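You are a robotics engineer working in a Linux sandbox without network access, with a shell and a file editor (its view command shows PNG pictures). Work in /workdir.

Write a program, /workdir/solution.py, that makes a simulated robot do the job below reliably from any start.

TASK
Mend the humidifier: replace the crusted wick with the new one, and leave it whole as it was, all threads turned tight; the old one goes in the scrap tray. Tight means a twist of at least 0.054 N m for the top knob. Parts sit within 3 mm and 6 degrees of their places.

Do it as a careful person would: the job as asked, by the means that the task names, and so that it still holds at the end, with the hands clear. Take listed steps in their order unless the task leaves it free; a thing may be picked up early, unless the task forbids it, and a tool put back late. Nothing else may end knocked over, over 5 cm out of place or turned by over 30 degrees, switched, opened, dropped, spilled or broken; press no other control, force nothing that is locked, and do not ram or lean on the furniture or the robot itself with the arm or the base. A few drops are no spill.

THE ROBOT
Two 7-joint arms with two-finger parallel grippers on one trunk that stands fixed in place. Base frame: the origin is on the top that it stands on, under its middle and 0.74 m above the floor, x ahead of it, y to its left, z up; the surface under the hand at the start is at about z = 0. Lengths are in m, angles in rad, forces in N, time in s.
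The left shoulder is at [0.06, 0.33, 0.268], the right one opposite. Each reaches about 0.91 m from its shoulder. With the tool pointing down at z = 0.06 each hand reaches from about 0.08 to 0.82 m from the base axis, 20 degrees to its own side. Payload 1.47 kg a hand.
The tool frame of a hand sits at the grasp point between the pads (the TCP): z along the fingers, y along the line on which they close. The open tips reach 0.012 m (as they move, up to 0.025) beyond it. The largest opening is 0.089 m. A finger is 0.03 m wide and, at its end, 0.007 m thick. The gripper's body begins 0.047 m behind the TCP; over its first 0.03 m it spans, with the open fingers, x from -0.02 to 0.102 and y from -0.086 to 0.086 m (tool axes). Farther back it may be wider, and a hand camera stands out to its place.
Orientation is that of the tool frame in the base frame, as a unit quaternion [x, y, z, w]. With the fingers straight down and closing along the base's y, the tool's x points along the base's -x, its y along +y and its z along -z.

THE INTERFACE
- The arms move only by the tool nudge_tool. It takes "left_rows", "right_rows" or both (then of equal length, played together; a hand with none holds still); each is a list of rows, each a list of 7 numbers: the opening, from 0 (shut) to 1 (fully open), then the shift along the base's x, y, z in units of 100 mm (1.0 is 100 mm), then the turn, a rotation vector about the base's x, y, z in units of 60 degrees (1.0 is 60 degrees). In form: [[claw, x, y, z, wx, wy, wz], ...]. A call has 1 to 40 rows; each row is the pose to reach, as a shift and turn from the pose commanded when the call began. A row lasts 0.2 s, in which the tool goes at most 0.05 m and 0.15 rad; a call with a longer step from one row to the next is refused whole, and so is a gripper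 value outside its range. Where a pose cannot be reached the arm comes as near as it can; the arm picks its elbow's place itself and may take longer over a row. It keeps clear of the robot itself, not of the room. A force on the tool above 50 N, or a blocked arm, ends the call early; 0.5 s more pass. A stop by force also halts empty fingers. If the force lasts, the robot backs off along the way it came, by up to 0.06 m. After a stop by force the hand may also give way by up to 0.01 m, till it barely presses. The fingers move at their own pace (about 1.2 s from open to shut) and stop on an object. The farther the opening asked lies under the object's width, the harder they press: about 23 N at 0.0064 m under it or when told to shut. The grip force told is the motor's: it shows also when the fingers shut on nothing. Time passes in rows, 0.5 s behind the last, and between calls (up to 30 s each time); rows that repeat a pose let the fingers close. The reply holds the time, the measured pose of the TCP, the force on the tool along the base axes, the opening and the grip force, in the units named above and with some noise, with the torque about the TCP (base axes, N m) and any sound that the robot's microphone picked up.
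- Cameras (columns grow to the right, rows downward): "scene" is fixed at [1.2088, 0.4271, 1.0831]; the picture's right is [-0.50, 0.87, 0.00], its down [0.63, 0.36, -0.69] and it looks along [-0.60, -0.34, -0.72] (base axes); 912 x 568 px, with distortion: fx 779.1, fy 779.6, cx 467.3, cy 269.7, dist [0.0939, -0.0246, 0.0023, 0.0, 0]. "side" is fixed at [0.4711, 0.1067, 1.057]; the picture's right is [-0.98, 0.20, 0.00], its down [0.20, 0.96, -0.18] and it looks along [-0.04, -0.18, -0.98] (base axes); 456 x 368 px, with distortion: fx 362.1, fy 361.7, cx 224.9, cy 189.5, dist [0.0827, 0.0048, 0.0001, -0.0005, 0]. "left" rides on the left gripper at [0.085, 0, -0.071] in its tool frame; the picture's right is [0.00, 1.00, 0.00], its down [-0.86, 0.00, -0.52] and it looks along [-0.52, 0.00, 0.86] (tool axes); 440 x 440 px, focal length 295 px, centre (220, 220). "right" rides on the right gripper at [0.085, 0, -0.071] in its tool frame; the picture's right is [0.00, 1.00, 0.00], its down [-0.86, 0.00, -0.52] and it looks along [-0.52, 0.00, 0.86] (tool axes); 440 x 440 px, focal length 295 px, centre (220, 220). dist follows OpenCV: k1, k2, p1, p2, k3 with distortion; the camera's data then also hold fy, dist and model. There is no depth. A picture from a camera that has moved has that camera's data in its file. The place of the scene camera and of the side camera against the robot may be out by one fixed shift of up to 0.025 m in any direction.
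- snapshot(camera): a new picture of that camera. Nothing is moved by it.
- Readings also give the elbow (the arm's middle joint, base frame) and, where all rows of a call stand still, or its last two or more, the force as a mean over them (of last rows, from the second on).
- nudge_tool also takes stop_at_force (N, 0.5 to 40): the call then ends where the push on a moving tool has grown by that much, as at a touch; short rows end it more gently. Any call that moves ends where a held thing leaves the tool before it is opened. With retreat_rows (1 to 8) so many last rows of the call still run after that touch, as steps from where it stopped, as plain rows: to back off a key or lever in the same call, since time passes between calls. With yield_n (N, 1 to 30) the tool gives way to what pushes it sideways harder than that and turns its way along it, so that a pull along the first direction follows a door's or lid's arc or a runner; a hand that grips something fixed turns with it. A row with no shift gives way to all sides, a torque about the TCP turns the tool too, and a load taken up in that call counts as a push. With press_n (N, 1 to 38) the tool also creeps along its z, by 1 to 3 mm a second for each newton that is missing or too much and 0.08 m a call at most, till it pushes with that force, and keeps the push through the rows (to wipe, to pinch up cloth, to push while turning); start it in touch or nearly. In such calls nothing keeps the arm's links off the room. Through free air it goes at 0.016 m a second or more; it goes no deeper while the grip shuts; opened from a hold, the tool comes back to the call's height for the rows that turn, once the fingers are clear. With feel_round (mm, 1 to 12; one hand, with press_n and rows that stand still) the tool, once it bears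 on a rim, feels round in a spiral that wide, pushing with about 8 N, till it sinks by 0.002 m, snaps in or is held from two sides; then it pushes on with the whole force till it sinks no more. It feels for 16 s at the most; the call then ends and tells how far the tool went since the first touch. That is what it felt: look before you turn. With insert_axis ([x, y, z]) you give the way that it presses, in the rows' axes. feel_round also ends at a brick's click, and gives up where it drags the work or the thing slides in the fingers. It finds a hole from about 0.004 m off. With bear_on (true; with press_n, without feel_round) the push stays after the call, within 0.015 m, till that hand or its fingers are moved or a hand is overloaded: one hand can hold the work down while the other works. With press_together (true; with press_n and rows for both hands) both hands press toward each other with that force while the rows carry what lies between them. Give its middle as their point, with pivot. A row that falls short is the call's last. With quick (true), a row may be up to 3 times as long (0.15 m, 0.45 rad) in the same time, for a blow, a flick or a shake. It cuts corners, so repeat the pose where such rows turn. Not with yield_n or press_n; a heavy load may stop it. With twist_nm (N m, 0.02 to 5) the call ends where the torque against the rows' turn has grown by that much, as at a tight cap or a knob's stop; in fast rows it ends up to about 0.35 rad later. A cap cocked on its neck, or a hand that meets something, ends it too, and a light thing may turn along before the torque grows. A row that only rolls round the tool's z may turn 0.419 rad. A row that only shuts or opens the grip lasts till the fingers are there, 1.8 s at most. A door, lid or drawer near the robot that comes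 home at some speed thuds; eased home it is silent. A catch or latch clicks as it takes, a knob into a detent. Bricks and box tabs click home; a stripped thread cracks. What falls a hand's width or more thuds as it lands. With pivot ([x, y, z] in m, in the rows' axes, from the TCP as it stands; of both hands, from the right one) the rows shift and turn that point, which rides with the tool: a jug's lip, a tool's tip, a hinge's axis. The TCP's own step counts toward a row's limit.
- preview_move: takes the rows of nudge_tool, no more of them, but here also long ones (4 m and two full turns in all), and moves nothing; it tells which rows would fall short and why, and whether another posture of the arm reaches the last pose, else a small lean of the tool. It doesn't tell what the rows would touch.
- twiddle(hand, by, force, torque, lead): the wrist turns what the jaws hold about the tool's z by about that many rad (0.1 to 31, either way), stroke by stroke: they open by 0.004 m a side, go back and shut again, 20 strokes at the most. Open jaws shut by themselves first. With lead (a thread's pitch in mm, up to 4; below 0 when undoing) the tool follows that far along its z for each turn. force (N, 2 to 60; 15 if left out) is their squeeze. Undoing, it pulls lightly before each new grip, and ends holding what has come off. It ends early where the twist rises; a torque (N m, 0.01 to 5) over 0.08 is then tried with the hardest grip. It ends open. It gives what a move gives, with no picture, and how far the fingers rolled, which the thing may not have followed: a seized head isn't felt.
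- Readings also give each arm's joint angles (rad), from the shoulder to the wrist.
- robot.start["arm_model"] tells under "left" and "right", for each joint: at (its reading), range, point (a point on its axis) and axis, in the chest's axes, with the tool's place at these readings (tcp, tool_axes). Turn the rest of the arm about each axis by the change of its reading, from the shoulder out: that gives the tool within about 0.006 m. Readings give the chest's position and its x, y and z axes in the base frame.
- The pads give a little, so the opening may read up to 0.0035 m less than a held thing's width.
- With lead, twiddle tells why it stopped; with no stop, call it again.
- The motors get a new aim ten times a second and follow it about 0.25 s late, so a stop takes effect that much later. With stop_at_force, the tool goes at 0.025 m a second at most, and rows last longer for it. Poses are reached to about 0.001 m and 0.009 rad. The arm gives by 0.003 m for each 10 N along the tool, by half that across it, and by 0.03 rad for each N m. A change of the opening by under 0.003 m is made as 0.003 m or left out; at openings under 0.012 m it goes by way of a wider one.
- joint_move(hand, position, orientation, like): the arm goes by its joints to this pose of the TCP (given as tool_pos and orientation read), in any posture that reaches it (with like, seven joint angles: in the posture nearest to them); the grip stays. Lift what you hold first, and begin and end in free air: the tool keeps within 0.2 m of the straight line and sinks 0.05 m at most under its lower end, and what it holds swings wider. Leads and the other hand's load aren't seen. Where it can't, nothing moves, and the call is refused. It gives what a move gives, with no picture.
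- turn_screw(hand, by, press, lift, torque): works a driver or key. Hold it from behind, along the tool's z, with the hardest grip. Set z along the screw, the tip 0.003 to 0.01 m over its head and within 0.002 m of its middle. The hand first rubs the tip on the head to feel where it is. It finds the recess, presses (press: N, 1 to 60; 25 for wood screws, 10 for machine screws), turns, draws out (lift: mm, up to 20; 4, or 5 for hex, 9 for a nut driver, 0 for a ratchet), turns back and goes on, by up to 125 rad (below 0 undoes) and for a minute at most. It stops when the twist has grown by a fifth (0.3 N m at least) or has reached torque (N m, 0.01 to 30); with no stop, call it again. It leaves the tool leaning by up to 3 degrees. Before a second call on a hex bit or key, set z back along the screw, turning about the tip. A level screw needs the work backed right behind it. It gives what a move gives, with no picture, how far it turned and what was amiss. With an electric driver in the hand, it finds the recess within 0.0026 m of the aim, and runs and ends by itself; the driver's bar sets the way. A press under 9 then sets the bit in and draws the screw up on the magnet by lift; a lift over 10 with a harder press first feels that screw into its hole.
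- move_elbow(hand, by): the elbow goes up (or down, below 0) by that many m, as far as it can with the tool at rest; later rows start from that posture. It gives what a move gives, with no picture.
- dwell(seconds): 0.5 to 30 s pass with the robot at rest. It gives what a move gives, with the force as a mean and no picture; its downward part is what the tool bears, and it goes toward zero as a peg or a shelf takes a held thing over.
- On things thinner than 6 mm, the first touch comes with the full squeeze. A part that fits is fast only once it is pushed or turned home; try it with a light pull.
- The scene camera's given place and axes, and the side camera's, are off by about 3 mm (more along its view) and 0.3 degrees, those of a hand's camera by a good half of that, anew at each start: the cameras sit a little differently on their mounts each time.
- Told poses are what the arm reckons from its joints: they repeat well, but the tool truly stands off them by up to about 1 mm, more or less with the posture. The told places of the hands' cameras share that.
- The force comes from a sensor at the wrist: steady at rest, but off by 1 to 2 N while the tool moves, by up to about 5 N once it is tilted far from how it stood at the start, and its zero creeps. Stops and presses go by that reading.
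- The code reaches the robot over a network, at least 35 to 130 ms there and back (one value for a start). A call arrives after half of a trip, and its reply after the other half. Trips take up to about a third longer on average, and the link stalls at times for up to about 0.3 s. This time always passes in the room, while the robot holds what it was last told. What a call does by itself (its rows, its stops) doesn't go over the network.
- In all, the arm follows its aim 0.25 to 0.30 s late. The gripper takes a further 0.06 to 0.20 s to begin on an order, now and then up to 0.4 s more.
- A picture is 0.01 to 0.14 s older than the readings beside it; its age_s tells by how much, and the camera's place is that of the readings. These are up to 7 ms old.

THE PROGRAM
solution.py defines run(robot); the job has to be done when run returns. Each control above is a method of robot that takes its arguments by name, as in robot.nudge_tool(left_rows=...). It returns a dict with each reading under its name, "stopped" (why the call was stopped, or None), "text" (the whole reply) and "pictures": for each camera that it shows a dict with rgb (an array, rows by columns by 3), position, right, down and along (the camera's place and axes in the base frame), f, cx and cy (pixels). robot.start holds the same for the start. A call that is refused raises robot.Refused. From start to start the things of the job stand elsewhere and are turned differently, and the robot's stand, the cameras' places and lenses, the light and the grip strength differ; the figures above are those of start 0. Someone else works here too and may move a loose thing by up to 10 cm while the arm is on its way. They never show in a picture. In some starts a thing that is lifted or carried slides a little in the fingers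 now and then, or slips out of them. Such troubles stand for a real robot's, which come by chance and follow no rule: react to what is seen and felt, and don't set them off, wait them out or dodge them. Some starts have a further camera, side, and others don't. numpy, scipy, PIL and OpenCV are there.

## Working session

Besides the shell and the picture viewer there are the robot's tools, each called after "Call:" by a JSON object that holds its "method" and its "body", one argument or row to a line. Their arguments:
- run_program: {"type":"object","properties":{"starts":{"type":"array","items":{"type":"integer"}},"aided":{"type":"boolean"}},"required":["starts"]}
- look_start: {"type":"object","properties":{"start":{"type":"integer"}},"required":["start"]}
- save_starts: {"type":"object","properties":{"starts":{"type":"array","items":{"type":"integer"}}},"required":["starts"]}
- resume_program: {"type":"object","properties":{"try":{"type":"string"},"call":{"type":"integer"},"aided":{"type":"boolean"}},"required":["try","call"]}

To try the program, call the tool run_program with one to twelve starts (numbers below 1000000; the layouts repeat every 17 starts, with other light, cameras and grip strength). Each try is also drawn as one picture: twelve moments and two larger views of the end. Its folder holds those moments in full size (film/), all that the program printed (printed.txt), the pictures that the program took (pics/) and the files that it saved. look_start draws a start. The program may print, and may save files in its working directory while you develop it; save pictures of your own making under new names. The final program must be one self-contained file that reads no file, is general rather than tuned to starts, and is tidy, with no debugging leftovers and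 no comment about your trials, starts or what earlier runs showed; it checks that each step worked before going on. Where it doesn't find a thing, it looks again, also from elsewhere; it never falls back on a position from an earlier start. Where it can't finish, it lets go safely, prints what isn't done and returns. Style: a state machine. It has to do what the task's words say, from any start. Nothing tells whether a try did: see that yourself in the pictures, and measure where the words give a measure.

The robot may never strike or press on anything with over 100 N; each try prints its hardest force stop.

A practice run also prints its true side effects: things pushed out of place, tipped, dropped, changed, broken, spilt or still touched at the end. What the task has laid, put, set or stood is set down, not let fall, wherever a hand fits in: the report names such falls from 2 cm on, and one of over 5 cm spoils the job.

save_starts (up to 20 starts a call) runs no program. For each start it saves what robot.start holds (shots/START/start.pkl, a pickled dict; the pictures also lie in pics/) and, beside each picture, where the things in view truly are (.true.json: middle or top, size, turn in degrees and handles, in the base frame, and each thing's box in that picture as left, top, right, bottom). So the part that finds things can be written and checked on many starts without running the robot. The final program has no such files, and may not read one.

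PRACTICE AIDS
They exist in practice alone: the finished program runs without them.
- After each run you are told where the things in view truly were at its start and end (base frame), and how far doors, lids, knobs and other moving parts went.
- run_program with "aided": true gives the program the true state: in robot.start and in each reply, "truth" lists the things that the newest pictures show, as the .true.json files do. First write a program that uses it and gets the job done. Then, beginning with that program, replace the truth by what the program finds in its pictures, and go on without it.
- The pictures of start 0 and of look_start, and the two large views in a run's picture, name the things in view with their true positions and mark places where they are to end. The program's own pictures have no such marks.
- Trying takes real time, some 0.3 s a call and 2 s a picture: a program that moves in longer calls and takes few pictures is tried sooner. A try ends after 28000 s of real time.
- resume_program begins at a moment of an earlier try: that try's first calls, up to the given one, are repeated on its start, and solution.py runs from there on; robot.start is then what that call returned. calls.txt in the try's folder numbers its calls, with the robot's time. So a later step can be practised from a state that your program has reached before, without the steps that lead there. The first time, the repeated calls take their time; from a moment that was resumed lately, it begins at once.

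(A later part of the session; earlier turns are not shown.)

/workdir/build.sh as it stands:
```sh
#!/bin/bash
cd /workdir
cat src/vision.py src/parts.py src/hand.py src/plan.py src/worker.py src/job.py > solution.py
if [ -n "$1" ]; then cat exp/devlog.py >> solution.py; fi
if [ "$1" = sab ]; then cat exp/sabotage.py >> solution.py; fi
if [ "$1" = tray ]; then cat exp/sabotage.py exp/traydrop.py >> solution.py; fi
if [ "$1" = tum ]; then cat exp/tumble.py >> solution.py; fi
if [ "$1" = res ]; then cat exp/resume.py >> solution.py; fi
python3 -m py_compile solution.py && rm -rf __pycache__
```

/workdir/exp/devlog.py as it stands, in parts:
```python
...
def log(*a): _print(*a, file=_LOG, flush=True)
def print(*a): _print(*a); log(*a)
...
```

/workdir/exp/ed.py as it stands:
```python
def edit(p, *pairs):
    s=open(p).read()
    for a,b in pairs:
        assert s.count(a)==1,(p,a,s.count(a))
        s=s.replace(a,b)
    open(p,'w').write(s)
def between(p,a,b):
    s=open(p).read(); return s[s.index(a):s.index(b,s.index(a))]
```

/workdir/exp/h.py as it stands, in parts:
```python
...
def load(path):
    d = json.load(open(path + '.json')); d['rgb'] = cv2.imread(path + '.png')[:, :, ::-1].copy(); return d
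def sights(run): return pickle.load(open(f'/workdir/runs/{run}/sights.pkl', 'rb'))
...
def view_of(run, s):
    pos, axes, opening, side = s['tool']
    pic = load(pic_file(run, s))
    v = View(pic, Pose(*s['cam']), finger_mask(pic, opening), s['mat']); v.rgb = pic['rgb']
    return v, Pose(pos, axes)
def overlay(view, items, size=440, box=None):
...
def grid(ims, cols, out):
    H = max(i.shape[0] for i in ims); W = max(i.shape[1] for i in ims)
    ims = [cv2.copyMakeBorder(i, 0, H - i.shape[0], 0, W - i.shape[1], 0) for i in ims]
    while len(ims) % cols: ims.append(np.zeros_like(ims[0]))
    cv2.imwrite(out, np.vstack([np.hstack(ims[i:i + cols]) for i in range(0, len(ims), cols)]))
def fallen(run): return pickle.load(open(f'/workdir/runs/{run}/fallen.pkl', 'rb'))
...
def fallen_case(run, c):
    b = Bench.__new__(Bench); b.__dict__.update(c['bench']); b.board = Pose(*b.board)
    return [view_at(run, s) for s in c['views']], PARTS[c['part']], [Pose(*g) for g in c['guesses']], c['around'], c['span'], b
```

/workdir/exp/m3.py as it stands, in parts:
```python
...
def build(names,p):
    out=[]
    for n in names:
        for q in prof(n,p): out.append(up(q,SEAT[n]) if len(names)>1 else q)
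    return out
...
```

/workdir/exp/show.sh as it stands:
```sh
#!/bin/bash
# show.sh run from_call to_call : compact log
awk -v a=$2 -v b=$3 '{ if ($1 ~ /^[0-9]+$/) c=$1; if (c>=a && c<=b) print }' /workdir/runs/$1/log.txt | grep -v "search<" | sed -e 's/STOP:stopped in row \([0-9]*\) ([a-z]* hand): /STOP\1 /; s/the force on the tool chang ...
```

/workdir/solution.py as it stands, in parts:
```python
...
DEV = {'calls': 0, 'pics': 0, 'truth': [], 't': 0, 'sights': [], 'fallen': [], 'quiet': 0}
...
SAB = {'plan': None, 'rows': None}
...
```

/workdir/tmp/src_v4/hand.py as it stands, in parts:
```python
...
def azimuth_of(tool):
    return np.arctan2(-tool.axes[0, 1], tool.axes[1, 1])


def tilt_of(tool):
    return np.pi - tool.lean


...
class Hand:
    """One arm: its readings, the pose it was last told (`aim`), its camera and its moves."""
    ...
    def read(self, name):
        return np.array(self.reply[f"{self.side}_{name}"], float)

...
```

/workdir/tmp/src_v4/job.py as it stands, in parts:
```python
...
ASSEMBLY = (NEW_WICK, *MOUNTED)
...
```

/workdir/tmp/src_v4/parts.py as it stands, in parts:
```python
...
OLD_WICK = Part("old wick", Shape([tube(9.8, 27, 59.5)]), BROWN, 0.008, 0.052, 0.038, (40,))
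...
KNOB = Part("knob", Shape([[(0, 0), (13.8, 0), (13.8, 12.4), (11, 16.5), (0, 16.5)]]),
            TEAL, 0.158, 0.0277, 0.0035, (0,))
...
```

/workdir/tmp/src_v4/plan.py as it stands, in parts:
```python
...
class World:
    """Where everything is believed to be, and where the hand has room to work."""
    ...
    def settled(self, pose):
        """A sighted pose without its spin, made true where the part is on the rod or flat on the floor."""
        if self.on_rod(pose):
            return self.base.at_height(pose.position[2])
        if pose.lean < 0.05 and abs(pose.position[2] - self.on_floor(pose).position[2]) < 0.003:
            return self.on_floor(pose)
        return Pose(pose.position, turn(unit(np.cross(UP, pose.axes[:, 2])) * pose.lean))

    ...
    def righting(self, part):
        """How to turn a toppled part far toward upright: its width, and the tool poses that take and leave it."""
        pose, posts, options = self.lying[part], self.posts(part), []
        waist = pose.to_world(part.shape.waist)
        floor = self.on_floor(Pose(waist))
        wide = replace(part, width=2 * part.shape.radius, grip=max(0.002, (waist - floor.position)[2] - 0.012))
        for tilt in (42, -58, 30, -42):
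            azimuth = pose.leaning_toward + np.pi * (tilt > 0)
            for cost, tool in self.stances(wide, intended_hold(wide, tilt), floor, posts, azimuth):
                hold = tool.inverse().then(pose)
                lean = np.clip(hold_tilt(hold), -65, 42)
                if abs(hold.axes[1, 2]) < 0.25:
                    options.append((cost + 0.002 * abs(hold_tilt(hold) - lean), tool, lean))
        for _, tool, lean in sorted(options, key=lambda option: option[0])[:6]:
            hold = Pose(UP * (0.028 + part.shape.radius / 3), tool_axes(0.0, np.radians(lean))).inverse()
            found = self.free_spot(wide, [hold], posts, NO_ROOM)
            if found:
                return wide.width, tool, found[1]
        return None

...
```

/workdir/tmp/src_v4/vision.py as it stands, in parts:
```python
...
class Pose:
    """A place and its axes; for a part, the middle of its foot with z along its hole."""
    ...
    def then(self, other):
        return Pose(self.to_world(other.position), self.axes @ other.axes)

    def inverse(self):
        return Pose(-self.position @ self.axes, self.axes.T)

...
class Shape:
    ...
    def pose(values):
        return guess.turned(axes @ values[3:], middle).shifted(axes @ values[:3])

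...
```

Call:
{"method": "run_program", "body": {
  "starts": [71,72,73,74,75,76,77,78,79,80,81,82],
  "aided": true
}}

```text
start 71: the program ran to its end; ended at 144 s after 89 calls; force stops 0; side effects: none; picture: runs/029_start71/film.png
truly, at the start (base frame, m): humidifier water bowl middle [0.574, 0.044, 0.094], turned 177.0 degrees; new wick middle [0.377, -0.127, 0.039], turned 32.0 degrees; fan cartridge middle [0.574, 0.045, 0.104], turned 177.0 degrees; humidifier housing middle [0.574, 0.044, 0.094], turned 177.0 degrees; air deflector middle [0.574, 0.044, 0.157], turned 177.0 degrees; top knob middle [0.574, 0.044, 0.176], turned 177.0 degrees; scrap top [0.404, 0.097, 0.013], turned -179.0 degrees; scrap tray middle [0.404, 0.097, 0.02], turned -179.0 degrees
truly, at the end (base frame, m): humidifier water bowl middle [0.574, 0.045, 0.094], turned 177.0 degrees; new wick middle [0.377, -0.127, 0.039], turned 32.0 degrees; fan cartridge middle [0.574, 0.045, 0.104], turned 177.0 degrees; humidifier housing middle [0.574, 0.045, 0.094], turned 177.0 degrees; air deflector middle [0.574, 0.045, 0.157], turned 177.0 degrees; top knob middle [0.37, 0.065, 0.022], turned 117.0 degrees; scrap top [0.404, 0.097, 0.013], turned -179.0 degrees; scrap tray middle [0.404, 0.097, 0.02], turned -179.0 degrees; humidifier project board middle [0.61, 0.014, 0.005], turned -179.0 degrees
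   SAB over tray knob at [369.4  65.9 139.5]
Setback: the knob has slipped from the fingers.
   ASTRAY truth knob {'centre': [0.37, 0.065, 0.022], 'tilt': 0, 'foot_top_z': [0.013, 0.032]} last [369.8  65.   13. ]
The job is not done, as the hand can't get at the knob.
 - the old wick is not in the scrap tray
 - not mounted: new wick, knob
 - the knob is not tight
END t 144.4 calls 89 cpu 9.492738807

start 72: the program ran to its end; ended at 359 s after 239 calls; force stops 0; side effects: none; picture: runs/029_start72/film.png
truly, at the start (base frame, m): humidifier water bowl middle [0.621, -0.083, 0.094], turned 167.0 degrees; new wick middle [0.496, 0.05, 0.039], turned 94.0 degrees; wick retainer middle [0.621, -0.083, 0.085], turned 167.0 degrees; fan cartridge middle [0.62, -0.082, 0.104], turned 167.0 degrees; fan spacer middle [0.621, -0.083, 0.124], turned 167.0 degrees; humidifier housing middle [0.621, -0.083, 0.094], turned 167.0 degrees; air deflector middle [0.621, -0.083, 0.157], turned 167.0 degrees; top knob middle [0.621, -0.083, 0.176], turned 167.0 degrees; scrap top [0.336, 0.082, 0.013], turned 180.0 degrees; scrap tray middle [0.336, 0.082, 0.02], turned 180.0 degrees; humidifier leaflet middle [0.581, -0.288, 0.133], turned 178.0 degrees; humidifier project board middle [0.541, -0.004, 0.005], turned 180.0 degrees
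truly, at the end (base frame, m): humidifier water bowl middle [0.581, -0.054, 0.094], turned 169.0 degrees; new wick middle [0.581, -0.054, 0.047], turned 71.0 degrees; wick retainer middle [0.36, 0.104, 0.021], turned 173.0 degrees; fan cartridge middle [0.6, 0.22, 0.012], turned -176.0 degrees; fan spacer middle [0.495, -0.126, 0.017], turned 173.0 degrees; humidifier housing middle [0.675, 0.07, 0.064], turned -174.0 degrees; air deflector middle [0.465, 0.25, 0.009], turned -165.0 degrees; top knob middle [0.54, 0.13, 0.018], turned 118.0 degrees; crusted wick middle [0.326, 0.081, 0.045], turned 168.0 degrees; scrap top [0.336, 0.082, 0.013], turned 180.0 degrees; humidifier project board middle [0.541, -0.004, 0.005], turned 180.0 degrees; humidifier leaflet middle [0.581, -0.288, 0.133], turned 178.0 degrees; scrap tray middle [0.336, 0.082, 0.02], turned 180.0 degrees
   SAB over tray retainer at [352.4 100.8 105. ]
Setback: the retainer has slipped from the fingers.
   ASTRAY truth retainer {'centre': [0.359, 0.105, 0.021], 'tilt': 0, 'foot_top_z': [0.013, 0.028]} last [361.2 102.8  13. ]
   SAB dropped new wick at [489.9  49.  204.5]
Setback: the new wick has slipped from the fingers.
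   ASTRAY truth new wick {'centre': [0.495, 0.063, 0.039], 'tilt': 0, 'foot_top_z': [0.009, 0.069]} last [496.6  50.6   9. ]
The job is not done, as the hand can't get at the retainer.
 - not mounted: retainer, fan, spacer, housing, deflector, knob
 - the knob is not tight
 - the humidifier is not back in its place
END t 358.7 calls 239 cpu 17.655120352

start 73: the program ran to its end; ended at 162 s after 99 calls; force stops 0; side effects: none; picture: runs/029_start73/film.png
truly, at the start (base frame, m): humidifier water bowl middle [0.667, -0.085, 0.094], turned -137.0 degrees; new wick middle [0.505, -0.108, 0.039], turned 67.0 degrees; wick retainer middle [0.667, -0.085, 0.085], turned -137.0 degrees; fan cartridge middle [0.666, -0.085, 0.104], turned -137.0 degrees; humidifier housing middle [0.667, -0.085, 0.094], turned -137.0 degrees; air deflector middle [0.667, -0.085, 0.157], turned -137.0 degrees; top knob middle [0.667, -0.085, 0.176], turned -137.0 degrees; scrap top [0.388, 0.085, 0.013], turned 180.0 degrees; scrap tray middle [0.388, 0.085, 0.02], turned 180.0 degrees; humidifier leaflet middle [0.577, -0.29, 0.133], turned -179.0 degrees; humidifier project board middle [0.592, -0.001, 0.005], turned 180.0 degrees
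truly, at the end (base frame, m): humidifier water bowl middle [0.607, -0.022, 0.094], turned -138.0 degrees; new wick middle [0.505, -0.108, 0.039], turned 67.0 degrees; wick retainer middle [0.607, -0.022, 0.085], turned -138.0 degrees; fan cartridge middle [0.607, -0.022, 0.104], turned -138.0 degrees; humidifier housing middle [0.607, -0.022, 0.094], turned -138.0 degrees; air deflector middle [0.607, -0.022, 0.157], turned -138.0 degrees; top knob middle [0.403, 0.117, 0.022], turned -90.0 degrees; scrap top [0.388, 0.085, 0.013], turned 180.0 degrees; scrap tray middle [0.388, 0.085, 0.02], turned 180.0 degrees; humidifier project board middle [0.592, -0.002, 0.005], turned 180.0 degrees; humidifier leaflet middle [0.577, -0.29, 0.133], turned -179.0 degrees
   SAB over tray knob at [377.4  90.7 133.7]
Setback: the knob has slipped from the fingers.
   ASTRAY truth knob {'centre': [0.403, 0.117, 0.022], 'tilt': 180, 'foot_top_z': [0.013, 0.032]} last [377.9  90.9  13. ]
The job is not done, as the hand can't get at the knob.
 - the old wick is not in the scrap tray
 - not mounted: new wick, knob
 - the knob is not tight
 - the humidifier is not back in its place
END t 161.7 calls 99 cpu 9.884102753

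start 74: the program ran to its end; ended at 689 s after 449 calls; force stops 0; side effects: none; picture: runs/029_start74/film.png
truly, at the start (base frame, m): humidifier water bowl middle [0.432, 0.012, 0.094], turned 9.0 degrees; new wick middle [0.611, 0.187, 0.039], turned 26.0 degrees; wick retainer middle [0.432, 0.012, 0.085], turned 9.0 degrees; fan cartridge middle [0.433, 0.012, 0.104], turned 9.0 degrees; fan spacer middle [0.432, 0.012, 0.124], turned 9.0 degrees; humidifier housing middle [0.432, 0.012, 0.094], turned 9.0 degrees; air deflector middle [0.432, 0.012, 0.157], turned 9.0 degrees; top knob middle [0.432, 0.012, 0.176], turned 9.0 degrees; scrap top [0.63, -0.031, 0.013], turned 2.0 degrees; humidifier leaflet middle [0.401, 0.337, 0.133], turned 0.0 degrees; humidifier project board middle [0.422, 0.047, 0.005], turned 2.0 degrees
truly, at the end (base frame, m): humidifier water bowl middle [0.434, 0.019, 0.094], turned 5.0 degrees; new wick middle [0.434, 0.019, 0.047], turned 11.0 degrees; fan cartridge middle [0.435, 0.02, 0.104], turned 52.0 degrees; fan spacer middle [0.434, 0.02, 0.124], turned 9.0 degrees; humidifier housing middle [0.434, 0.02, 0.094], turned 5.0 degrees; air deflector middle [0.434, 0.02, 0.157], turned 9.0 degrees; top knob middle [0.434, 0.019, 0.176], turned -55.0 degrees; crusted wick middle [0.632, -0.025, 0.043], turned -13.0 degrees; scrap top [0.63, -0.03, 0.013], turned 2.0 degrees; scrap tray middle [0.63, -0.03, 0.02], turned 2.0 degrees; humidifier leaflet middle [0.401, 0.337, 0.133], turned 0.0 degrees; humidifier project board middle [0.422, 0.047, 0.005], turned 2.0 degrees
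   SAB over tray fan at [623.9 -38.2 130.5]
Setback: the fan has slipped from the fingers.
   ASTRAY truth fan {'centre': [0.633, -0.042, 0.025], 'tilt': 0, 'foot_top_z': [0.013, 0.037]} last [630.9 -40.7  13. ]
   SAB dropped retainer at [ 396.9 -168.1  131.4]
Setback: the retainer has slipped from the fingers.
   ASTRAY truth retainer {'centre': [0.402, -0.168, 0.008], 'tilt': 0, 'foot_top_z': [0.0, 0.015]} last [ 404.5 -170.8    0. ]
   SAB dropped knob at [330.2 -79.6 138.7]
Setback: the knob has slipped from the fingers.
   ASTRAY truth knob {'centre': [0.335, -0.067, 0.018], 'tilt': 0, 'foot_top_z': [0.009, 0.028]} last [329.7 -79.5   9. ]
The humidifier has its new wick and is closed tight; the old wick is in the scrap tray.
END t 689.1 calls 449 cpu 34.527021492

start 75: the program ran to its end; ended at 763 s after 499 calls; force stops 0; side effects: none; picture: runs/029_start75/film.png
truly, at the start (base frame, m): humidifier water bowl middle [0.503, -0.015, 0.094], turned 151.0 degrees; new wick middle [0.334, -0.152, 0.039], turned -36.0 degrees; wick retainer middle [0.503, -0.015, 0.085], turned 151.0 degrees; fan cartridge middle [0.502, -0.014, 0.104], turned 151.0 degrees; humidifier housing middle [0.503, -0.015, 0.094], turned 151.0 degrees; air deflector middle [0.503, -0.015, 0.157], turned 151.0 degrees; top knob middle [0.503, -0.015, 0.176], turned 151.0 degrees; scrap top [0.333, 0.053, 0.013], turned -176.0 degrees; scrap tray middle [0.333, 0.053, 0.02], turned -176.0 degrees; humidifier leaflet middle [0.504, -0.344, 0.133], turned 179.0 degrees; humidifier project board middle [0.543, -0.019, 0.005], turned -176.0 degrees
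truly, at the end (base frame, m): humidifier water bowl middle [0.502, -0.018, 0.094], turned 149.0 degrees; new wick middle [0.501, -0.018, 0.047], turned -16.0 degrees; fan cartridge middle [0.502, -0.017, 0.104], turned 150.0 degrees; humidifier housing middle [0.502, -0.018, 0.094], turned 142.0 degrees; air deflector middle [0.502, -0.017, 0.157], turned 66.0 degrees; top knob middle [0.502, -0.018, 0.176], turned 29.0 degrees; crusted wick middle [0.332, 0.053, 0.043], turned 143.0 degrees; scrap top [0.334, 0.052, 0.013], turned -176.0 degrees; scrap tray middle [0.334, 0.052, 0.02], turned -176.0 degrees; humidifier project board middle [0.543, -0.02, 0.005], turned -176.0 degrees; humidifier leaflet middle [0.504, -0.344, 0.133], turned 179.0 degrees
   SAB over tray deflector at [335.4  41.1 126. ]
Setback: the deflector has slipped from the fingers.
   ASTRAY truth deflector {'centre': [0.336, 0.042, 0.022], 'tilt': 0, 'foot_top_z': [0.013, 0.03]} last [335.6  40.9  13. ]
   SAB dropped retainer at [521.8 -20.  240.8]
Setback: the retainer has slipped from the fingers.
   ASTRAY truth retainer {'centre': [0.594, -0.041, 0.017], 'tilt': 0, 'foot_top_z': [0.009, 0.024]} last [517.7 -21.    9. ]
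Setback: the retainer can't go on the rod as it is held.
Setback: the fan is not in its place.
   ASTRAY truth fan {'centre': [0.614, 0.219, 0.012], 'tilt': 0, 'foot_top_z': [0.0, 0.024]} last [540.1 205.4   0. ]
   SAB dropped spacer at [546.4  17.6 225. ]
Setback: the spacer has slipped from the fingers.
   ASTRAY truth spacer {'centre': [0.592, 0.052, 0.017], 'tilt': 0, 'foot_top_z': [0.009, 0.025]} last [545.9  17.3   9. ]
Setback: the housing has slipped from the fingers.
   ASTRAY truth housing {'centre': [0.458, 0.227, 0.055], 'tilt': 0, 'foot_top_z': [0.0, 0.11]} last [360.  264.5   0. ]
The humidifier has its new wick and is closed tight; the old wick is in the scrap tray.
END t 762.7 calls 499 cpu 40.597430055

start 76: the program ran to its end; ended at 685 s after 444 calls; force stops 0; side effects: none; picture: runs/029_start76/film.png
truly, at the start (base frame, m): humidifier water bowl middle [0.549, -0.101, 0.094], turned 176.0 degrees; new wick middle [0.307, -0.157, 0.039], turned 169.0 degrees; wick retainer middle [0.549, -0.101, 0.085], turned 176.0 degrees; fan cartridge middle [0.548, -0.1, 0.104], turned 176.0 degrees; humidifier housing middle [0.549, -0.101, 0.094], turned 176.0 degrees; air deflector middle [0.549, -0.101, 0.157], turned 176.0 degrees; top knob middle [0.549, -0.101, 0.176], turned 176.0 degrees; scrap top [0.322, 0.065, 0.013], turned 179.0 degrees; scrap tray middle [0.322, 0.065, 0.02], turned 179.0 degrees; humidifier project board middle [0.526, -0.023, 0.005], turned 179.0 degrees; humidifier leaflet middle [0.513, -0.328, 0.133], turned -179.0 degrees
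truly, at the end (base frame, m): humidifier water bowl middle [0.55, -0.102, 0.094], turned 179.0 degrees; new wick middle [0.549, -0.103, 0.047], turned -164.0 degrees; wick retainer middle [0.55, -0.103, 0.085], turned 94.0 degrees; fan cartridge middle [0.549, -0.102, 0.104], turned 178.0 degrees; humidifier housing middle [0.55, -0.102, 0.094], turned 170.0 degrees; air deflector middle [0.55, -0.102, 0.157], turned 177.0 degrees; top knob middle [0.55, -0.102, 0.176], turned 22.0 degrees; crusted wick middle [0.312, 0.065, 0.043], turned -168.0 degrees; scrap top [0.323, 0.064, 0.013], turned 179.0 degrees; scrap tray middle [0.323, 0.064, 0.02], turned 179.0 degrees; humidifier project board middle [0.526, -0.024, 0.005], turned 179.0 degrees; humidifier leaflet middle [0.513, -0.328, 0.133], turned -179.0 degrees
Setback: the retainer has slipped from the fingers.
   ASTRAY truth retainer {'centre': [0.547, -0.102, 0.085], 'tilt': 0, 'foot_top_z': [0.077, 0.092]} last [ 548.  -101.6    9. ]
   SAB over tray retainer at [314.4  79.  144. ]
Setback: the retainer has slipped from the fingers.
   ASTRAY truth retainer {'centre': [0.323, 0.078, 0.021], 'tilt': 0, 'foot_top_z': [0.013, 0.028]} last [323.   79.1  13. ]
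   SAB dropped new wick at [ 300.9 -156.3  175. ]
Setback: the new wick has slipped from the fingers.
   ASTRAY truth new wick {'centre': [0.306, -0.162, 0.039], 'tilt': 0, 'foot_top_z': [0.009, 0.069]} last [ 308.6 -158.5    9. ]
Setback: the spacer has slipped from the fingers.
   ASTRAY truth spacer {'centre': [0.66, 0.024, 0.017], 'tilt': 0, 'foot_top_z': [0.009, 0.025]} last [660.8  24.8   9. ]
The humidifier has its new wick and is closed tight; the old wick is in the scrap tray.
END t 684.5 calls 444 cpu 34.028358703

start 77: the program ran to its end; ended at 296 s after 198 calls; force stops 0; side effects: none; picture: runs/029_start77/film.png
truly, at the start (base frame, m): humidifier water bowl middle [0.461, 0.1, 0.094], turned -39.0 degrees; new wick middle [0.649, 0.073, 0.039], turned -137.0 degrees; wick retainer middle [0.461, 0.1, 0.085], turned -39.0 degrees; fan cartridge middle [0.461, 0.1, 0.104], turned -39.0 degrees; humidifier housing middle [0.461, 0.1, 0.094], turned -39.0 degrees; air deflector middle [0.461, 0.1, 0.157], turned -39.0 degrees; top knob middle [0.461, 0.1, 0.176], turned -39.0 degrees; scrap top [0.63, -0.062, 0.013], turned 0.0 degrees; humidifier leaflet middle [0.402, 0.329, 0.133], turned -4.0 degrees; humidifier project board middle [0.424, 0.021, 0.005], turned 0.0 degrees; scrap tray middle [0.63, -0.062, 0.02], turned 0.0 degrees
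truly, at the end (base frame, m): humidifier water bowl middle [0.461, 0.1, 0.094], turned -39.0 degrees; new wick middle [-0.046, 0.264, 0.027], turned 149.0 degrees; wick retainer middle [0.314, 0.115, 0.017], turned -29.0 degrees; fan cartridge middle [0.481, -0.036, 0.021], turned -41.0 degrees; fan spacer middle [0.391, -0.005, 0.017], turned -46.0 degrees; humidifier housing middle [0.466, -0.23, 0.055], turned -75.0 degrees; air deflector middle [0.225, -0.02, 0.018], turned -24.0 degrees; top knob middle [0.33, 0.025, 0.018], turned 174.0 degrees; crusted wick middle [0.641, -0.044, 0.043], turned -64.0 degrees; scrap top [0.63, -0.062, 0.013], turned 0.0 degrees; humidifier project board middle [0.424, 0.021, 0.005], turned 0.0 degrees; scrap tray middle [0.63, -0.062, 0.02], turned 0.0 degrees; humidifier leaflet middle [0.402, 0.329, 0.133], turned -4.0 degrees
   SAB over tray old wick at [633.3 -45.8 141.1]
Setback: the old wick has slipped from the fingers.
   ASTRAY truth old wick {'centre': [0.641, -0.044, 0.043], 'tilt': 0, 'foot_top_z': [0.013, 0.073]} last [640.1 -48.   13. ]
   SAB dropped new wick at [408.3  97.9 264.5]
Setback: the new wick has slipped from the fingers.
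   ASTRAY truth new wick {'centre': [-0.046, 0.264, 0.027], 'tilt': 90, 'foot_top_z': [-0.005, 0.058]} last [408.7  98.3   9. ]
The job is not done, as the hand can't get at the new wick.
 - not mounted: new wick, retainer, fan, spacer, housing, deflector, knob
 - the knob is not tight
END t 296.1 calls 198 cpu 20.155082002

start 78: the program ran to its end; ended at 321 s after 214 calls; force stops 0; side effects: hu old wick was dropped, not set down; picture: runs/029_start78/film.png
truly, at the start (base frame, m): humidifier water bowl middle [0.366, 0.009, 0.094], turned 34.0 degrees; new wick middle [0.587, 0.118, 0.039], turned 81.0 degrees; wick retainer middle [0.366, 0.009, 0.085], turned 34.0 degrees; fan cartridge middle [0.367, 0.009, 0.104], turned 34.0 degrees; humidifier housing middle [0.366, 0.009, 0.094], turned 34.0 degrees; air deflector middle [0.366, 0.009, 0.157], turned 34.0 degrees; top knob middle [0.366, 0.009, 0.176], turned 34.0 degrees; scrap top [0.566, -0.029, 0.013], turned 0.0 degrees; humidifier leaflet middle [0.395, 0.345, 0.133], turned 1.0 degrees; humidifier project board middle [0.36, 0.055, 0.005], turned 0.0 degrees
truly, at the end (base frame, m): humidifier water bowl middle [0.368, 0.009, 0.094], turned 36.0 degrees; new wick middle [0.367, 0.008, 0.047], turned 89.0 degrees; wick retainer middle [0.245, -0.006, 0.019], turned 56.0 degrees; fan cartridge middle [0.346, -0.17, 0.012], turned 17.0 degrees; fan spacer middle [0.39, 0.13, 0.017], turned 54.0 degrees; humidifier housing middle [0.496, -0.2, 0.055], turned 5.0 degrees; air deflector middle [0.215, -0.039, 0.018], turned 52.0 degrees; top knob middle [0.465, 0.13, 0.018], turned 75.0 degrees; crusted wick middle [0.597, -0.054, 0.043], turned 15.0 degrees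; scrap top [0.566, -0.029, 0.013], turned 0.0 degrees; humidifier project board middle [0.36, 0.055, 0.005], turned 0.0 degrees; humidifier leaflet middle [0.395, 0.345, 0.133], turned 1.0 degrees; scrap tray middle [0.566, -0.029, 0.02], turned 0.0 degrees
   SAB over tray old wick at [591.2 -48.6 175. ]
Setback: the old wick has slipped from the fingers.
   ASTRAY truth old wick {'centre': [0.597, -0.054, 0.043], 'tilt': 0, 'foot_top_z': [0.013, 0.073]} last [600.4 -52.2  13. ]
   SAB dropped retainer at [314.8   6.  232.9]
Setback: the retainer has slipped from the fingers.
   ASTRAY truth retainer {'centre': [0.245, -0.006, 0.019], 'tilt': 5, 'foot_top_z': [0.008, 0.03]} last [319.4   6.2   9. ]
The job is not done, as the hand can't get at the retainer.
 - not mounted: retainer, fan, spacer, housing, deflector, knob
 - the knob is not tight
END t 321.4 calls 214 cpu 16.407505019

start 79: the program ran to its end; ended at 763 s after 496 calls; force stops 0; side effects: none; picture: runs/029_start79/film.png
truly, at the start (base frame, m): humidifier water bowl middle [0.68, -0.012, 0.094], turned 140.0 degrees; new wick middle [0.431, -0.084, 0.039], turned 26.0 degrees; fan cartridge middle [0.679, -0.012, 0.104], turned 140.0 degrees; humidifier housing middle [0.68, -0.012, 0.094], turned 140.0 degrees; air deflector middle [0.68, -0.012, 0.157], turned 140.0 degrees; top knob middle [0.68, -0.012, 0.176], turned 140.0 degrees; scrap top [0.437, 0.052, 0.013], turned -174.0 degrees; scrap tray middle [0.437, 0.052, 0.02], turned -174.0 degrees; humidifier leaflet middle [0.628, -0.325, 0.133], turned -179.0 degrees
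truly, at the end (base frame, m): humidifier water bowl middle [0.68, -0.015, 0.094], turned 139.0 degrees; new wick middle [0.679, -0.016, 0.047], turned 43.0 degrees; fan cartridge middle [0.68, -0.015, 0.104], turned 140.0 degrees; humidifier housing middle [0.68, -0.014, 0.094], turned 141.0 degrees; air deflector middle [0.68, -0.015, 0.157], turned 141.0 degrees; top knob middle [0.68, -0.015, 0.176], turned -30.0 degrees; crusted wick middle [0.434, 0.053, 0.043], turned 134.0 degrees; scrap top [0.437, 0.052, 0.013], turned -174.0 degrees; scrap tray middle [0.437, 0.052, 0.02], turned -174.0 degrees; humidifier project board middle [0.65, -0.011, 0.005], turned -174.0 degrees
   SAB over tray retainer at [397.4  21.9 110. ]
Setback: the retainer has slipped from the fingers.
   ASTRAY truth retainer {'centre': [0.412, 0.029, 0.021], 'tilt': 0, 'foot_top_z': [0.013, 0.028]} last [406.2  22.9  13. ]
Setback: the retainer can't go on the rod as it is held.
   SAB dropped spacer at [642.5  80.6 226.7]
Setback: the spacer has slipped from the fingers.
   ASTRAY truth spacer {'centre': [0.639, 0.085, 0.017], 'tilt': 0, 'foot_top_z': [0.009, 0.025]} last [643.3  80.8   9. ]
Setback: the spacer can't go on the rod as it is held.
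   SAB dropped knob at [554.8 -45.5 225. ]
Setback: the knob has slipped from the fingers.
   ASTRAY truth knob {'centre': [0.542, -0.071, 0.018], 'tilt': 0, 'foot_top_z': [0.009, 0.028]} last [554.8 -45.4   9. ]
Setback: the knob can't go on the rod as it is held.
The humidifier has its new wick and is closed tight; the old wick is in the scrap tray.
END t 762.4 calls 496 cpu 36.553208027

start 80: the program ran to its end; ended at 792 s after 504 calls; force stops 0; side effects: none; picture: runs/029_start80/film.png
truly, at the start (base frame, m): humidifier water bowl middle [0.603, -0.065, 0.094], turned -152.0 degrees; new wick middle [0.555, 0.065, 0.039], turned 109.0 degrees; fan cartridge middle [0.602, -0.065, 0.104], turned -152.0 degrees; humidifier housing middle [0.603, -0.065, 0.094], turned -152.0 degrees; air deflector middle [0.603, -0.065, 0.157], turned -152.0 degrees; top knob middle [0.603, -0.065, 0.176], turned -152.0 degrees; scrap top [0.39, 0.093, 0.013], turned -178.0 degrees; humidifier leaflet middle [0.577, -0.286, 0.133], turned 177.0 degrees; scrap tray middle [0.39, 0.093, 0.02], turned -178.0 degrees
truly, at the end (base frame, m): humidifier water bowl middle [0.567, -0.069, 0.094], turned -152.0 degrees; new wick middle [0.567, -0.069, 0.047], turned 99.0 degrees; fan cartridge middle [0.566, -0.068, 0.104], turned 98.0 degrees; humidifier housing middle [0.567, -0.069, 0.094], turned -155.0 degrees; air deflector middle [0.566, -0.069, 0.157], turned -153.0 degrees; top knob middle [0.545, 0.064, 0.023], turned -47.0 degrees; crusted wick middle [0.38, 0.09, 0.043], turned -149.0 degrees; scrap top [0.389, 0.093, 0.013], turned -178.0 degrees; humidifier project board middle [0.598, 0.016, 0.005], turned -178.0 degrees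; scrap tray middle [0.389, 0.093, 0.02], turned -178.0 degrees; humidifier leaflet middle [0.577, -0.286, 0.133], turned 177.0 degrees
   SAB over tray fan at [357.   67.4 107.7]
Setback: the fan has slipped from the fingers.
   ASTRAY truth fan {'centre': [0.366, 0.073, 0.032], 'tilt': 16, 'foot_top_z': [0.01, 0.054]} last [365.  69.  13.]
   SAB dropped spacer at [345.1 -36.1 211.8]
Setback: the spacer has slipped from the fingers.
   ASTRAY truth spacer {'centre': [0.346, -0.036, 0.017], 'tilt': 0, 'foot_top_z': [0.009, 0.025]} last [345.4 -36.1   9. ]
   SAB dropped knob at [ 270.  -109.6  126.3]
Setback: the knob has slipped from the fingers.
   ASTRAY truth knob {'centre': [0.277, -0.15, 0.009], 'tilt': 180, 'foot_top_z': [0.0, 0.019]} last [ 270.2 -109.8    0. ]
Setback: the knob had toppled.
   ASTRAY truth knob {'centre': [0.538, 0.066, 0.023], 'tilt': 90, 'foot_top_z': [0.006, 0.04]} last [544.7  73.7   9. ]
Setback: the knob had toppled.
   ASTRAY truth knob {'centre': [0.534, 0.075, 0.023], 'tilt': 90, 'foot_top_z': [0.005, 0.04]} last [548.9  78.5   9. ]
Setback: the knob had toppled.
   ASTRAY truth knob {'centre': [0.54, 0.07, 0.023], 'tilt': 90, 'foot_top_z': [0.006, 0.04]} last [548.8  78.1   9. ]
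Setback: the knob had toppled.
   ASTRAY truth knob {'centre': [0.539, 0.07, 0.023], 'tilt': 90, 'foot_top_z': [0.006, 0.04]} last [548.4  78.1   9. ]
Setback: the knob had toppled.
   ASTRAY truth knob {'centre': [0.54, 0.069, 0.023], 'tilt': 90, 'foot_top_z': [0.006, 0.04]} last [549.2  78.3   9. ]
Setback: the knob had toppled.
The job is not done, as the knob had toppled.
 - not mounted: knob
 - the knob is not tight
 - the humidifier is not back in its place
END t 791.8 calls 504 cpu 65.434867169

start 81: the program ran to its end; ended at 646 s after 455 calls; force stops 0; side effects: none; picture: runs/029_start81/film.png
truly, at the start (base frame, m): humidifier water bowl middle [0.439, -0.094, 0.094], turned 147.0 degrees; new wick middle [0.315, -0.048, 0.039], turned 3.0 degrees; wick retainer middle [0.439, -0.094, 0.085], turned 147.0 degrees; fan cartridge middle [0.439, -0.094, 0.104], turned 147.0 degrees; humidifier housing middle [0.439, -0.094, 0.094], turned 147.0 degrees; air deflector middle [0.439, -0.094, 0.157], turned 147.0 degrees; top knob middle [0.439, -0.094, 0.176], turned 147.0 degrees; scrap top [0.285, 0.094, 0.013], turned 173.0 degrees; scrap tray middle [0.285, 0.094, 0.02], turned 173.0 degrees; humidifier project board middle [0.478, -0.015, 0.005], turned 173.0 degrees; humidifier leaflet middle [0.544, -0.336, 0.133], turned -177.0 degrees
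truly, at the end (base frame, m): humidifier water bowl middle [0.439, -0.093, 0.094], turned 148.0 degrees; new wick middle [0.438, -0.092, 0.047], turned 10.0 degrees; fan cartridge middle [0.438, -0.092, 0.104], turned 149.0 degrees; humidifier housing middle [0.439, -0.092, 0.094], turned 148.0 degrees; air deflector middle [0.439, -0.093, 0.157], turned 132.0 degrees; top knob middle [0.439, -0.093, 0.176], turned 22.0 degrees; crusted wick middle [0.279, 0.088, 0.043], turned 136.0 degrees; scrap top [0.283, 0.087, 0.013], turned 169.0 degrees; scrap tray middle [0.283, 0.087, 0.02], turned 169.0 degrees; humidifier project board middle [0.479, -0.015, 0.005], turned 173.0 degrees; humidifier leaflet middle [0.544, -0.336, 0.133], turned -177.0 degrees
   SAB over tray deflector at [260.3 116.4 120.3]
Setback: the deflector has slipped from the fingers.
   ASTRAY truth deflector {'centre': [0.271, 0.102, 0.022], 'tilt': 0, 'foot_top_z': [0.013, 0.03]} last [260.9 117.3  13. ]
   SAB dropped spacer at [438.3 -92.5 212.5]
Setback: the spacer has slipped from the fingers.
   ASTRAY truth spacer {'centre': [0.44, -0.093, 0.124], 'tilt': 0, 'foot_top_z': [0.116, 0.132]} last [439.6 -92.1   9. ]
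   SAB dropped knob at [440.1 -93.6 225.5]
Setback: the knob has slipped from the fingers.
   ASTRAY truth knob {'centre': [0.439, -0.093, 0.183], 'tilt': 0, 'foot_top_z': [0.174, 0.193]} last [439.6 -93.6   9. ]
The humidifier has its new wick and is closed tight; the old wick is in the scrap tray.
END t 646.1 calls 455 cpu 33.967851431

start 82: the program ran to its end; ended at 681 s after 456 calls; force stops 0; side effects: none; picture: runs/029_start82/film.png
truly, at the start (base frame, m): humidifier water bowl middle [0.536, 0.024, 0.094], turned 167.0 degrees; new wick middle [0.428, 0.047, 0.039], turned -8.0 degrees; wick retainer middle [0.536, 0.024, 0.085], turned 167.0 degrees; fan cartridge middle [0.535, 0.024, 0.104], turned 167.0 degrees; humidifier housing middle [0.536, 0.024, 0.094], turned 167.0 degrees; air deflector middle [0.536, 0.024, 0.157], turned 167.0 degrees; top knob middle [0.536, 0.024, 0.176], turned 167.0 degrees; scrap top [0.382, 0.149, 0.013], turned 173.0 degrees; humidifier leaflet middle [0.533, -0.29, 0.133], turned -180.0 degrees; scrap tray middle [0.382, 0.149, 0.02], turned 173.0 degrees
truly, at the end (base frame, m): humidifier water bowl middle [0.548, 0.021, 0.094], turned 154.0 degrees; new wick middle [0.547, 0.021, 0.047], turned -15.0 degrees; wick retainer middle [0.547, 0.021, 0.085], turned 161.0 degrees; fan cartridge middle [0.548, 0.021, 0.104], turned -164.0 degrees; humidifier housing middle [0.548, 0.021, 0.094], turned 155.0 degrees; air deflector middle [0.548, 0.021, 0.157], turned 155.0 degrees; top knob middle [0.548, 0.021, 0.176], turned 29.0 degrees; crusted wick middle [0.379, 0.175, 0.043], turned 161.0 degrees; scrap top [0.382, 0.149, 0.013], turned 173.0 degrees; scrap tray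 middle [0.382, 0.149, 0.02], turned 173.0 degrees; humidifier project board middle [0.576, 0.039, 0.005], turned 173.0 degrees; humidifier leaflet middle [0.533, -0.29, 0.133], turned -180.0 degrees
   SAB over tray old wick at [374.9 167.2 142.4]
Setback: the old wick has slipped from the fingers.
   ASTRAY truth old wick {'centre': [0.379, 0.175, 0.043], 'tilt': 0, 'foot_top_z': [0.013, 0.073]} last [383.3 168.9  13. ]
   SAB dropped new wick at [422.   46.7 160.8]
Setback: the new wick has slipped from the fingers.
   ASTRAY truth new wick {'centre': [0.433, 0.041, 0.039], 'tilt': 0, 'foot_top_z': [0.009, 0.069]} last [429.5  47.7   9. ]
   SAB dropped retainer at [465.6 -31.8 235.3]
Setback: the retainer has slipped from the fingers.
   ASTRAY truth retainer {'centre': [0.449, -0.047, 0.017], 'tilt': 0, 'foot_top_z': [0.009, 0.024]} last [468.2 -31.5   9. ]
Setback: the fan is not in its place.
   ASTRAY truth fan {'centre': [0.736, -0.077, 0.021], 'tilt': 0, 'foot_top_z': [0.009, 0.033]} last [691.4  11.3   9. ]
The humidifier has its new wick and is closed tight; the old wick is in the scrap tray.
END t 680.7 calls 456 cpu 35.856905371
```

```bash
cd /workdir && ./build.sh && grep -c "SAB\|DEV" solution.py
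grep -n "== right_up" runs/029_start80/log.txt | head -3; a=$(grep "== right_up" runs/029_start80/log.txt | sed -n 2p | awk '{print $4}'); exp/show.sh 029_start80 $((a-1)) $((a+14)) 200
```

```text
0
483:== right_up call 394 t588 cpu40 held=None stack=6
507:== right_up call 414 t625 cpu44 held=None stack=6
531:== right_up call 434 t662 cpu49 held=None stack=6
 413 t625.4 l n4 p[574.3 -22.6 299.5] miss[0.2 -0.7 -1. ] az11 sw45 ti0 F[0.2 0.6 -0.1] Tz0.00 o43.2 el483 [travel<lookouts]
 search knob: None
 search knob: None
 search knob: None
 search knob: None
 search_fallen p414 knob [543.2 71.6 24.7] d[0. 0. 0.] lean 92.1 e1.00 c1.00 ERR [-0.7 -0.1] z 18.7 ttilt 90 [find_astray<recover<run]
== fetch call 414 t625 cpu44 held=None stack=6
== right_up call 414 t625 cpu44 held=None stack=6
 415 t631.7 l n5 p[544.7 73.3 222.5] miss[-0.5 -0.1 0.5] az43 sw71 ti14 F[0.4 0.7 -0.2] Tz0.00 o43.2 el542 [travel<take]
 see p416 knob [543.1 71.4 24.6] d[-0.1 -0.2 -0.1] lean 92.1 e1.00 c0.66 ERR [-0.9 -0.3] z 18.6 ttilt 90 [find_lying<take<right_up]
 417 t635.1 l n13 p[545.3 72.9 91. ] miss[0.2 -0.3 0.1] az43 sw71 ti42 F[1.1 -0.1 -0.3] Tz-0.08 o43.2 el447 [take<right_up]
 see p418 knob [544.2 72.2 24.7] d[1.1 0.7 0.1] lean 92.1 e0.88 c0.72 ERR [0.3 0.5] z 18.7 ttilt 90 [find_lying<take<right_up]
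 419 t638.0 l n4 p[545.9 73.5 40.6] miss[-0.3 -0.5 -0.3] az43 sw71 ti42 F[1. -0.2 -0.3] Tz-0.08 o43.2 el426 stop_ [take<right_up]
 420 t639.9 l n1 p[546.1 73.5 40.7] miss[-0.1 -0.5 -0.2] az43 sw71 ti42 F[1. -0.2 -0.1] Tz-0.09 o27.1 el426 [grip<grip]
 421 t644.0 l n17 p[555. 84.6 45.4] miss[0. -0.4 -0.3] az45 sw72 ti65 F[2.5 -0.4 0. ] Tz-0.29 o27.1 el347 [right_up<run]
 422 t645.9 l n15 p[554.8 84.4 37.5] miss[-0.2 -0.6 21.8] az46 sw72 ti65 F[1.5 -0.4 0.5] Tz-0.24 o27.1 el343 stop_ STOP6 F [right_up<run]
 423 t648.0 l n5 p[554.8 84. 87.3] miss[-0.2 -1. -0.2] az46 sw72 ti65 F[1.8 -0.2 -0.2] Tz-0.21 o43.2 el372 [let_go<right_up]
Setback: the knob had toppled.
== recover call 423 t648 cpu45 held=None stack=6
 ASTRAY truth knob {'centre': [0.534, 0.075, 0.023], 'tilt': 90, 'foot_top_z': [0.005, 0.04]} last [548.9 78.5 9. ]
 426 t652.1 l n7 p[554.7 84.2 218.1] miss[-0.3 -0.8 -0.1] az46 sw72 ti65 F[1.7 -0.2 -0.1] Tz-0.20 o43.2 el422 [recover<run]
 427 t655.3 l n9 p[548.8 77.3 299.5] miss[-0.1 -1.2 -1. ] az18 sw45 ti0 F[0.4 0.5 -0.3] Tz0.00 o43.2 el538 [travel<lookouts]
```

```bash
cd /workdir && cat > tmp/t1.py <<'EOF'
exec(open('/workdir/exp/h.py').read())
run='029_start80'; cs=fallen(run)
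rb=type('R',(),{'start':pickle.load(open('shots/12/start.pkl','rb'))})
h=Hand(rb,'left'); ims=[]
for c in cs:
    if c['part']!='knob': continue
    views,part,g,around,span,b=fallen_case(run,c); p=Pose(*c['out'])
    w=World(h,b,Pose([.567,-.069,.009]),Pose([.39,.093,.013]),Pose([0,0,0])); w.lying={OLD_WICK:Pose([.38,.09,.013]),KNOB:w.settled(p)}; w.stack=ASSEMBLY[:-1]
    r=w.righting(KNOB)
    print('lean %.0f toward %.0f'%(np.degrees(p.lean),np.degrees(p.leaning_toward)), r and [(round(np.degrees(azimuth_of(t))),round(np.degrees(tilt_of(t))),t.axes[:,2].round(1)) for t in r[1:]], r and 'after %.0f'%np.degrees(r[2].then(r[1].inverse().then(p)).lean))
for s in sights(run):
    if s['part']=='knob' and s['why'].startswith('find_lying<take<right_up'):
        v,_=view_of(run,s); ims.append(overlay(v,[(KNOB.shape,Pose(*s['pose']))],260))
grid(ims[:10],5,'tmp/a.png')
EOF
python3 tmp/t1.py
```

```text
lean 179 toward -65 [(-21, 42, array([ 0.6, -0.2, -0.7])), (48, 65, array([-0.6, -0.7, -0.4]))] after 74
lean 92 toward -136 [(43, 42, array([-0.5, -0.5, -0.7])), (48, 65, array([-0.6, -0.7, -0.4]))] after 69
lean 92 toward -133 [(44, 42, array([-0.5, -0.5, -0.7])), (48, 65, array([-0.6, -0.7, -0.4]))] after 69
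lean 92 toward -136 [(30, 42, array([-0.6, -0.3, -0.7])), (48, 65, array([-0.6, -0.7, -0.4]))] after 69
lean 92 toward -127 [(44, 42, array([-0.5, -0.5, -0.7])), (48, 65, array([-0.6, -0.7, -0.4]))] after 69
lean 91 toward -134 [(44, 42, array([-0.5, -0.5, -0.7])), (48, 65, array([-0.6, -0.7, -0.4]))] after 68
```

View /workdir/tmp/a.png

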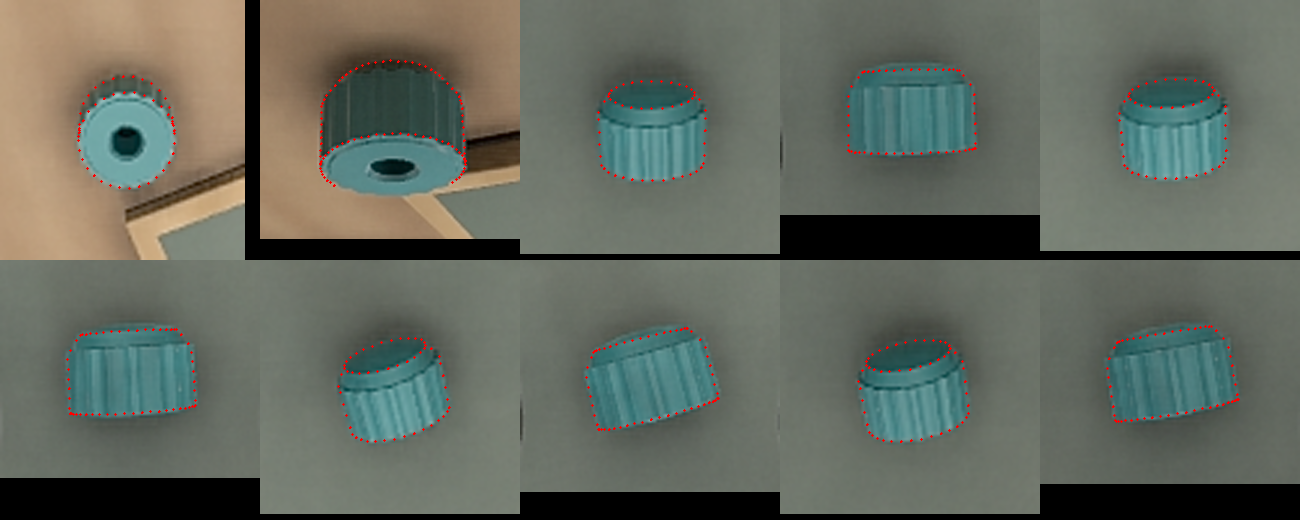

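```bash
cd /workdir && python3 - <<'EOF'
exec(open('exp/ed.py').read())
edit('src/plan.py',
('''        for tilt in (42, -58, 30, -42):
            azimuth = pose.leaning_toward + np.pi * (tilt > 0)
''','''        for tilt in (42, -58, 30, -42, 15, 0, -15):
            azimuth = pose.leaning_toward + np.pi * (tilt >= 0)
'''))
EOF
python3 tmp/t1.py
cat > tmp/t2.py <<'EOF'
import re,glob,numpy as np,json
tot=over=0
for d in sorted(glob.glob('/workdir/runs/028_*')+glob.glob('/workdir/runs/029_*')):
    L=open(d+'/log.txt').read().split('\n')
    s=int(d.split('start')[1])%17; T={}
    for f in glob.glob(f'/workdir/shots/{s}/pics/*.true.json'):
        j=json.load(open(f))
        for t in (j if isinstance(j,list) else j['things']): T[t['name']]=t
    tray=np.array(T['scrap tray']['centre'][:2])*1000
    held=None; prev=None
    for l in L:
        m=re.match(r'== (\w+) .*held=(.*) stack',l)
        if m: held=m.group(2)
        m=re.match(r'\s+\d+ t([\d.]+) \w n\d+ p\[([^\]]*)\]',l)
        if m:
            t=float(m.group(1)); p=np.array(m.group(2).split(),float)
            if prev and (held not in('None','old wick') or 'lift' in l) and held!='old wick':
                w=np.linspace(prev[1],p,10); dt=min(t-prev[0],6)
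                tot+=dt; over+=dt*np.mean((np.abs(w[:,:2]-tray)<[70,60]).all(1))
            prev=(t,p)
print(over/tot)
EOF
python3 tmp/t2.py; grep -h -A1 "has slipped" runs/01[3-5]_*/printed.txt runs/027_*/printed.txt 2>/dev/null | grep -c slipped; ls -d runs/01[3-5]_* runs/027_* | wc -l
```

```text
lean 179 toward -65 [(-21, 42, array([ 0.6, -0.2, -0.7])), (48, 65, array([-0.6, -0.7, -0.4]))] after 74
lean 92 toward -136 [(44, 0, array([ 0.,  0., -1.])), (48, 65, array([-0.6, -0.7, -0.4]))] after 27
lean 92 toward -133 [(47, 15, array([ 0.2,  0.2, -1. ])), (48, 65, array([-0.6, -0.7, -0.4]))] after 12
lean 92 toward -136 [(44, 15, array([ 0.2,  0.2, -1. ])), (48, 65, array([-0.6, -0.7, -0.4]))] after 12
lean 92 toward -127 [(53, 15, array([ 0.2,  0.2, -1. ])), (48, 65, array([-0.6, -0.7, -0.4]))] after 12
lean 91 toward -134 [(46, 15, array([ 0.2,  0.2, -1. ])), (48, 65, array([-0.6, -0.7, -0.4]))] after 11
8
48Traceback (most recent call last):
  File "/workdir/tmp/t2.py", line 9, in <module>
    tray=np.array(T['scrap tray']['centre'][:2])*1000
                  ~^^^^^^^^^^^^^^
KeyError: 'scrap tray'
```

```bash
cd /workdir && sed -i "s/tray=np.array(T\['scrap tray'\]\['centre'\]\[:2\])\*1000/k=T.get('scrap tray') or T['scrap']; tray=np.array((k.get('centre') or k['top'])[:2])*1000/" tmp/t2.py && python3 tmp/t2.py; grep -c "slipped" runs/01[2-5]_*/printed.txt runs/027_*/printed.txt | grep -v ":0"; grep -n "post(" src/*.py
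```

```text
0.013439657224470361
runs/015_start28/printed.txt:1
runs/015_start30/printed.txt:2
runs/027_start48/printed.txt:1
runs/027_start50/printed.txt:4
src/plan.py:37:def post(part, pose):
src/plan.py:86:        return max([CRUISE] + [post(part, pose)[3] + 0.015 for part, pose in self.lying.items()])
src/plan.py:90:        posts = [post(part, pose) for part, pose in self.lying.items() if part not in without]
src/plan.py:93:            posts += [post(part, self.seat(part)) for part in (BOWL, *self.stack)]
src/plan.py:168:                posts = np.vstack([posts, post(other, found[0])])
src/worker.py:236:            self.world.obstacles.append(post(part, self.held_pose()))
```

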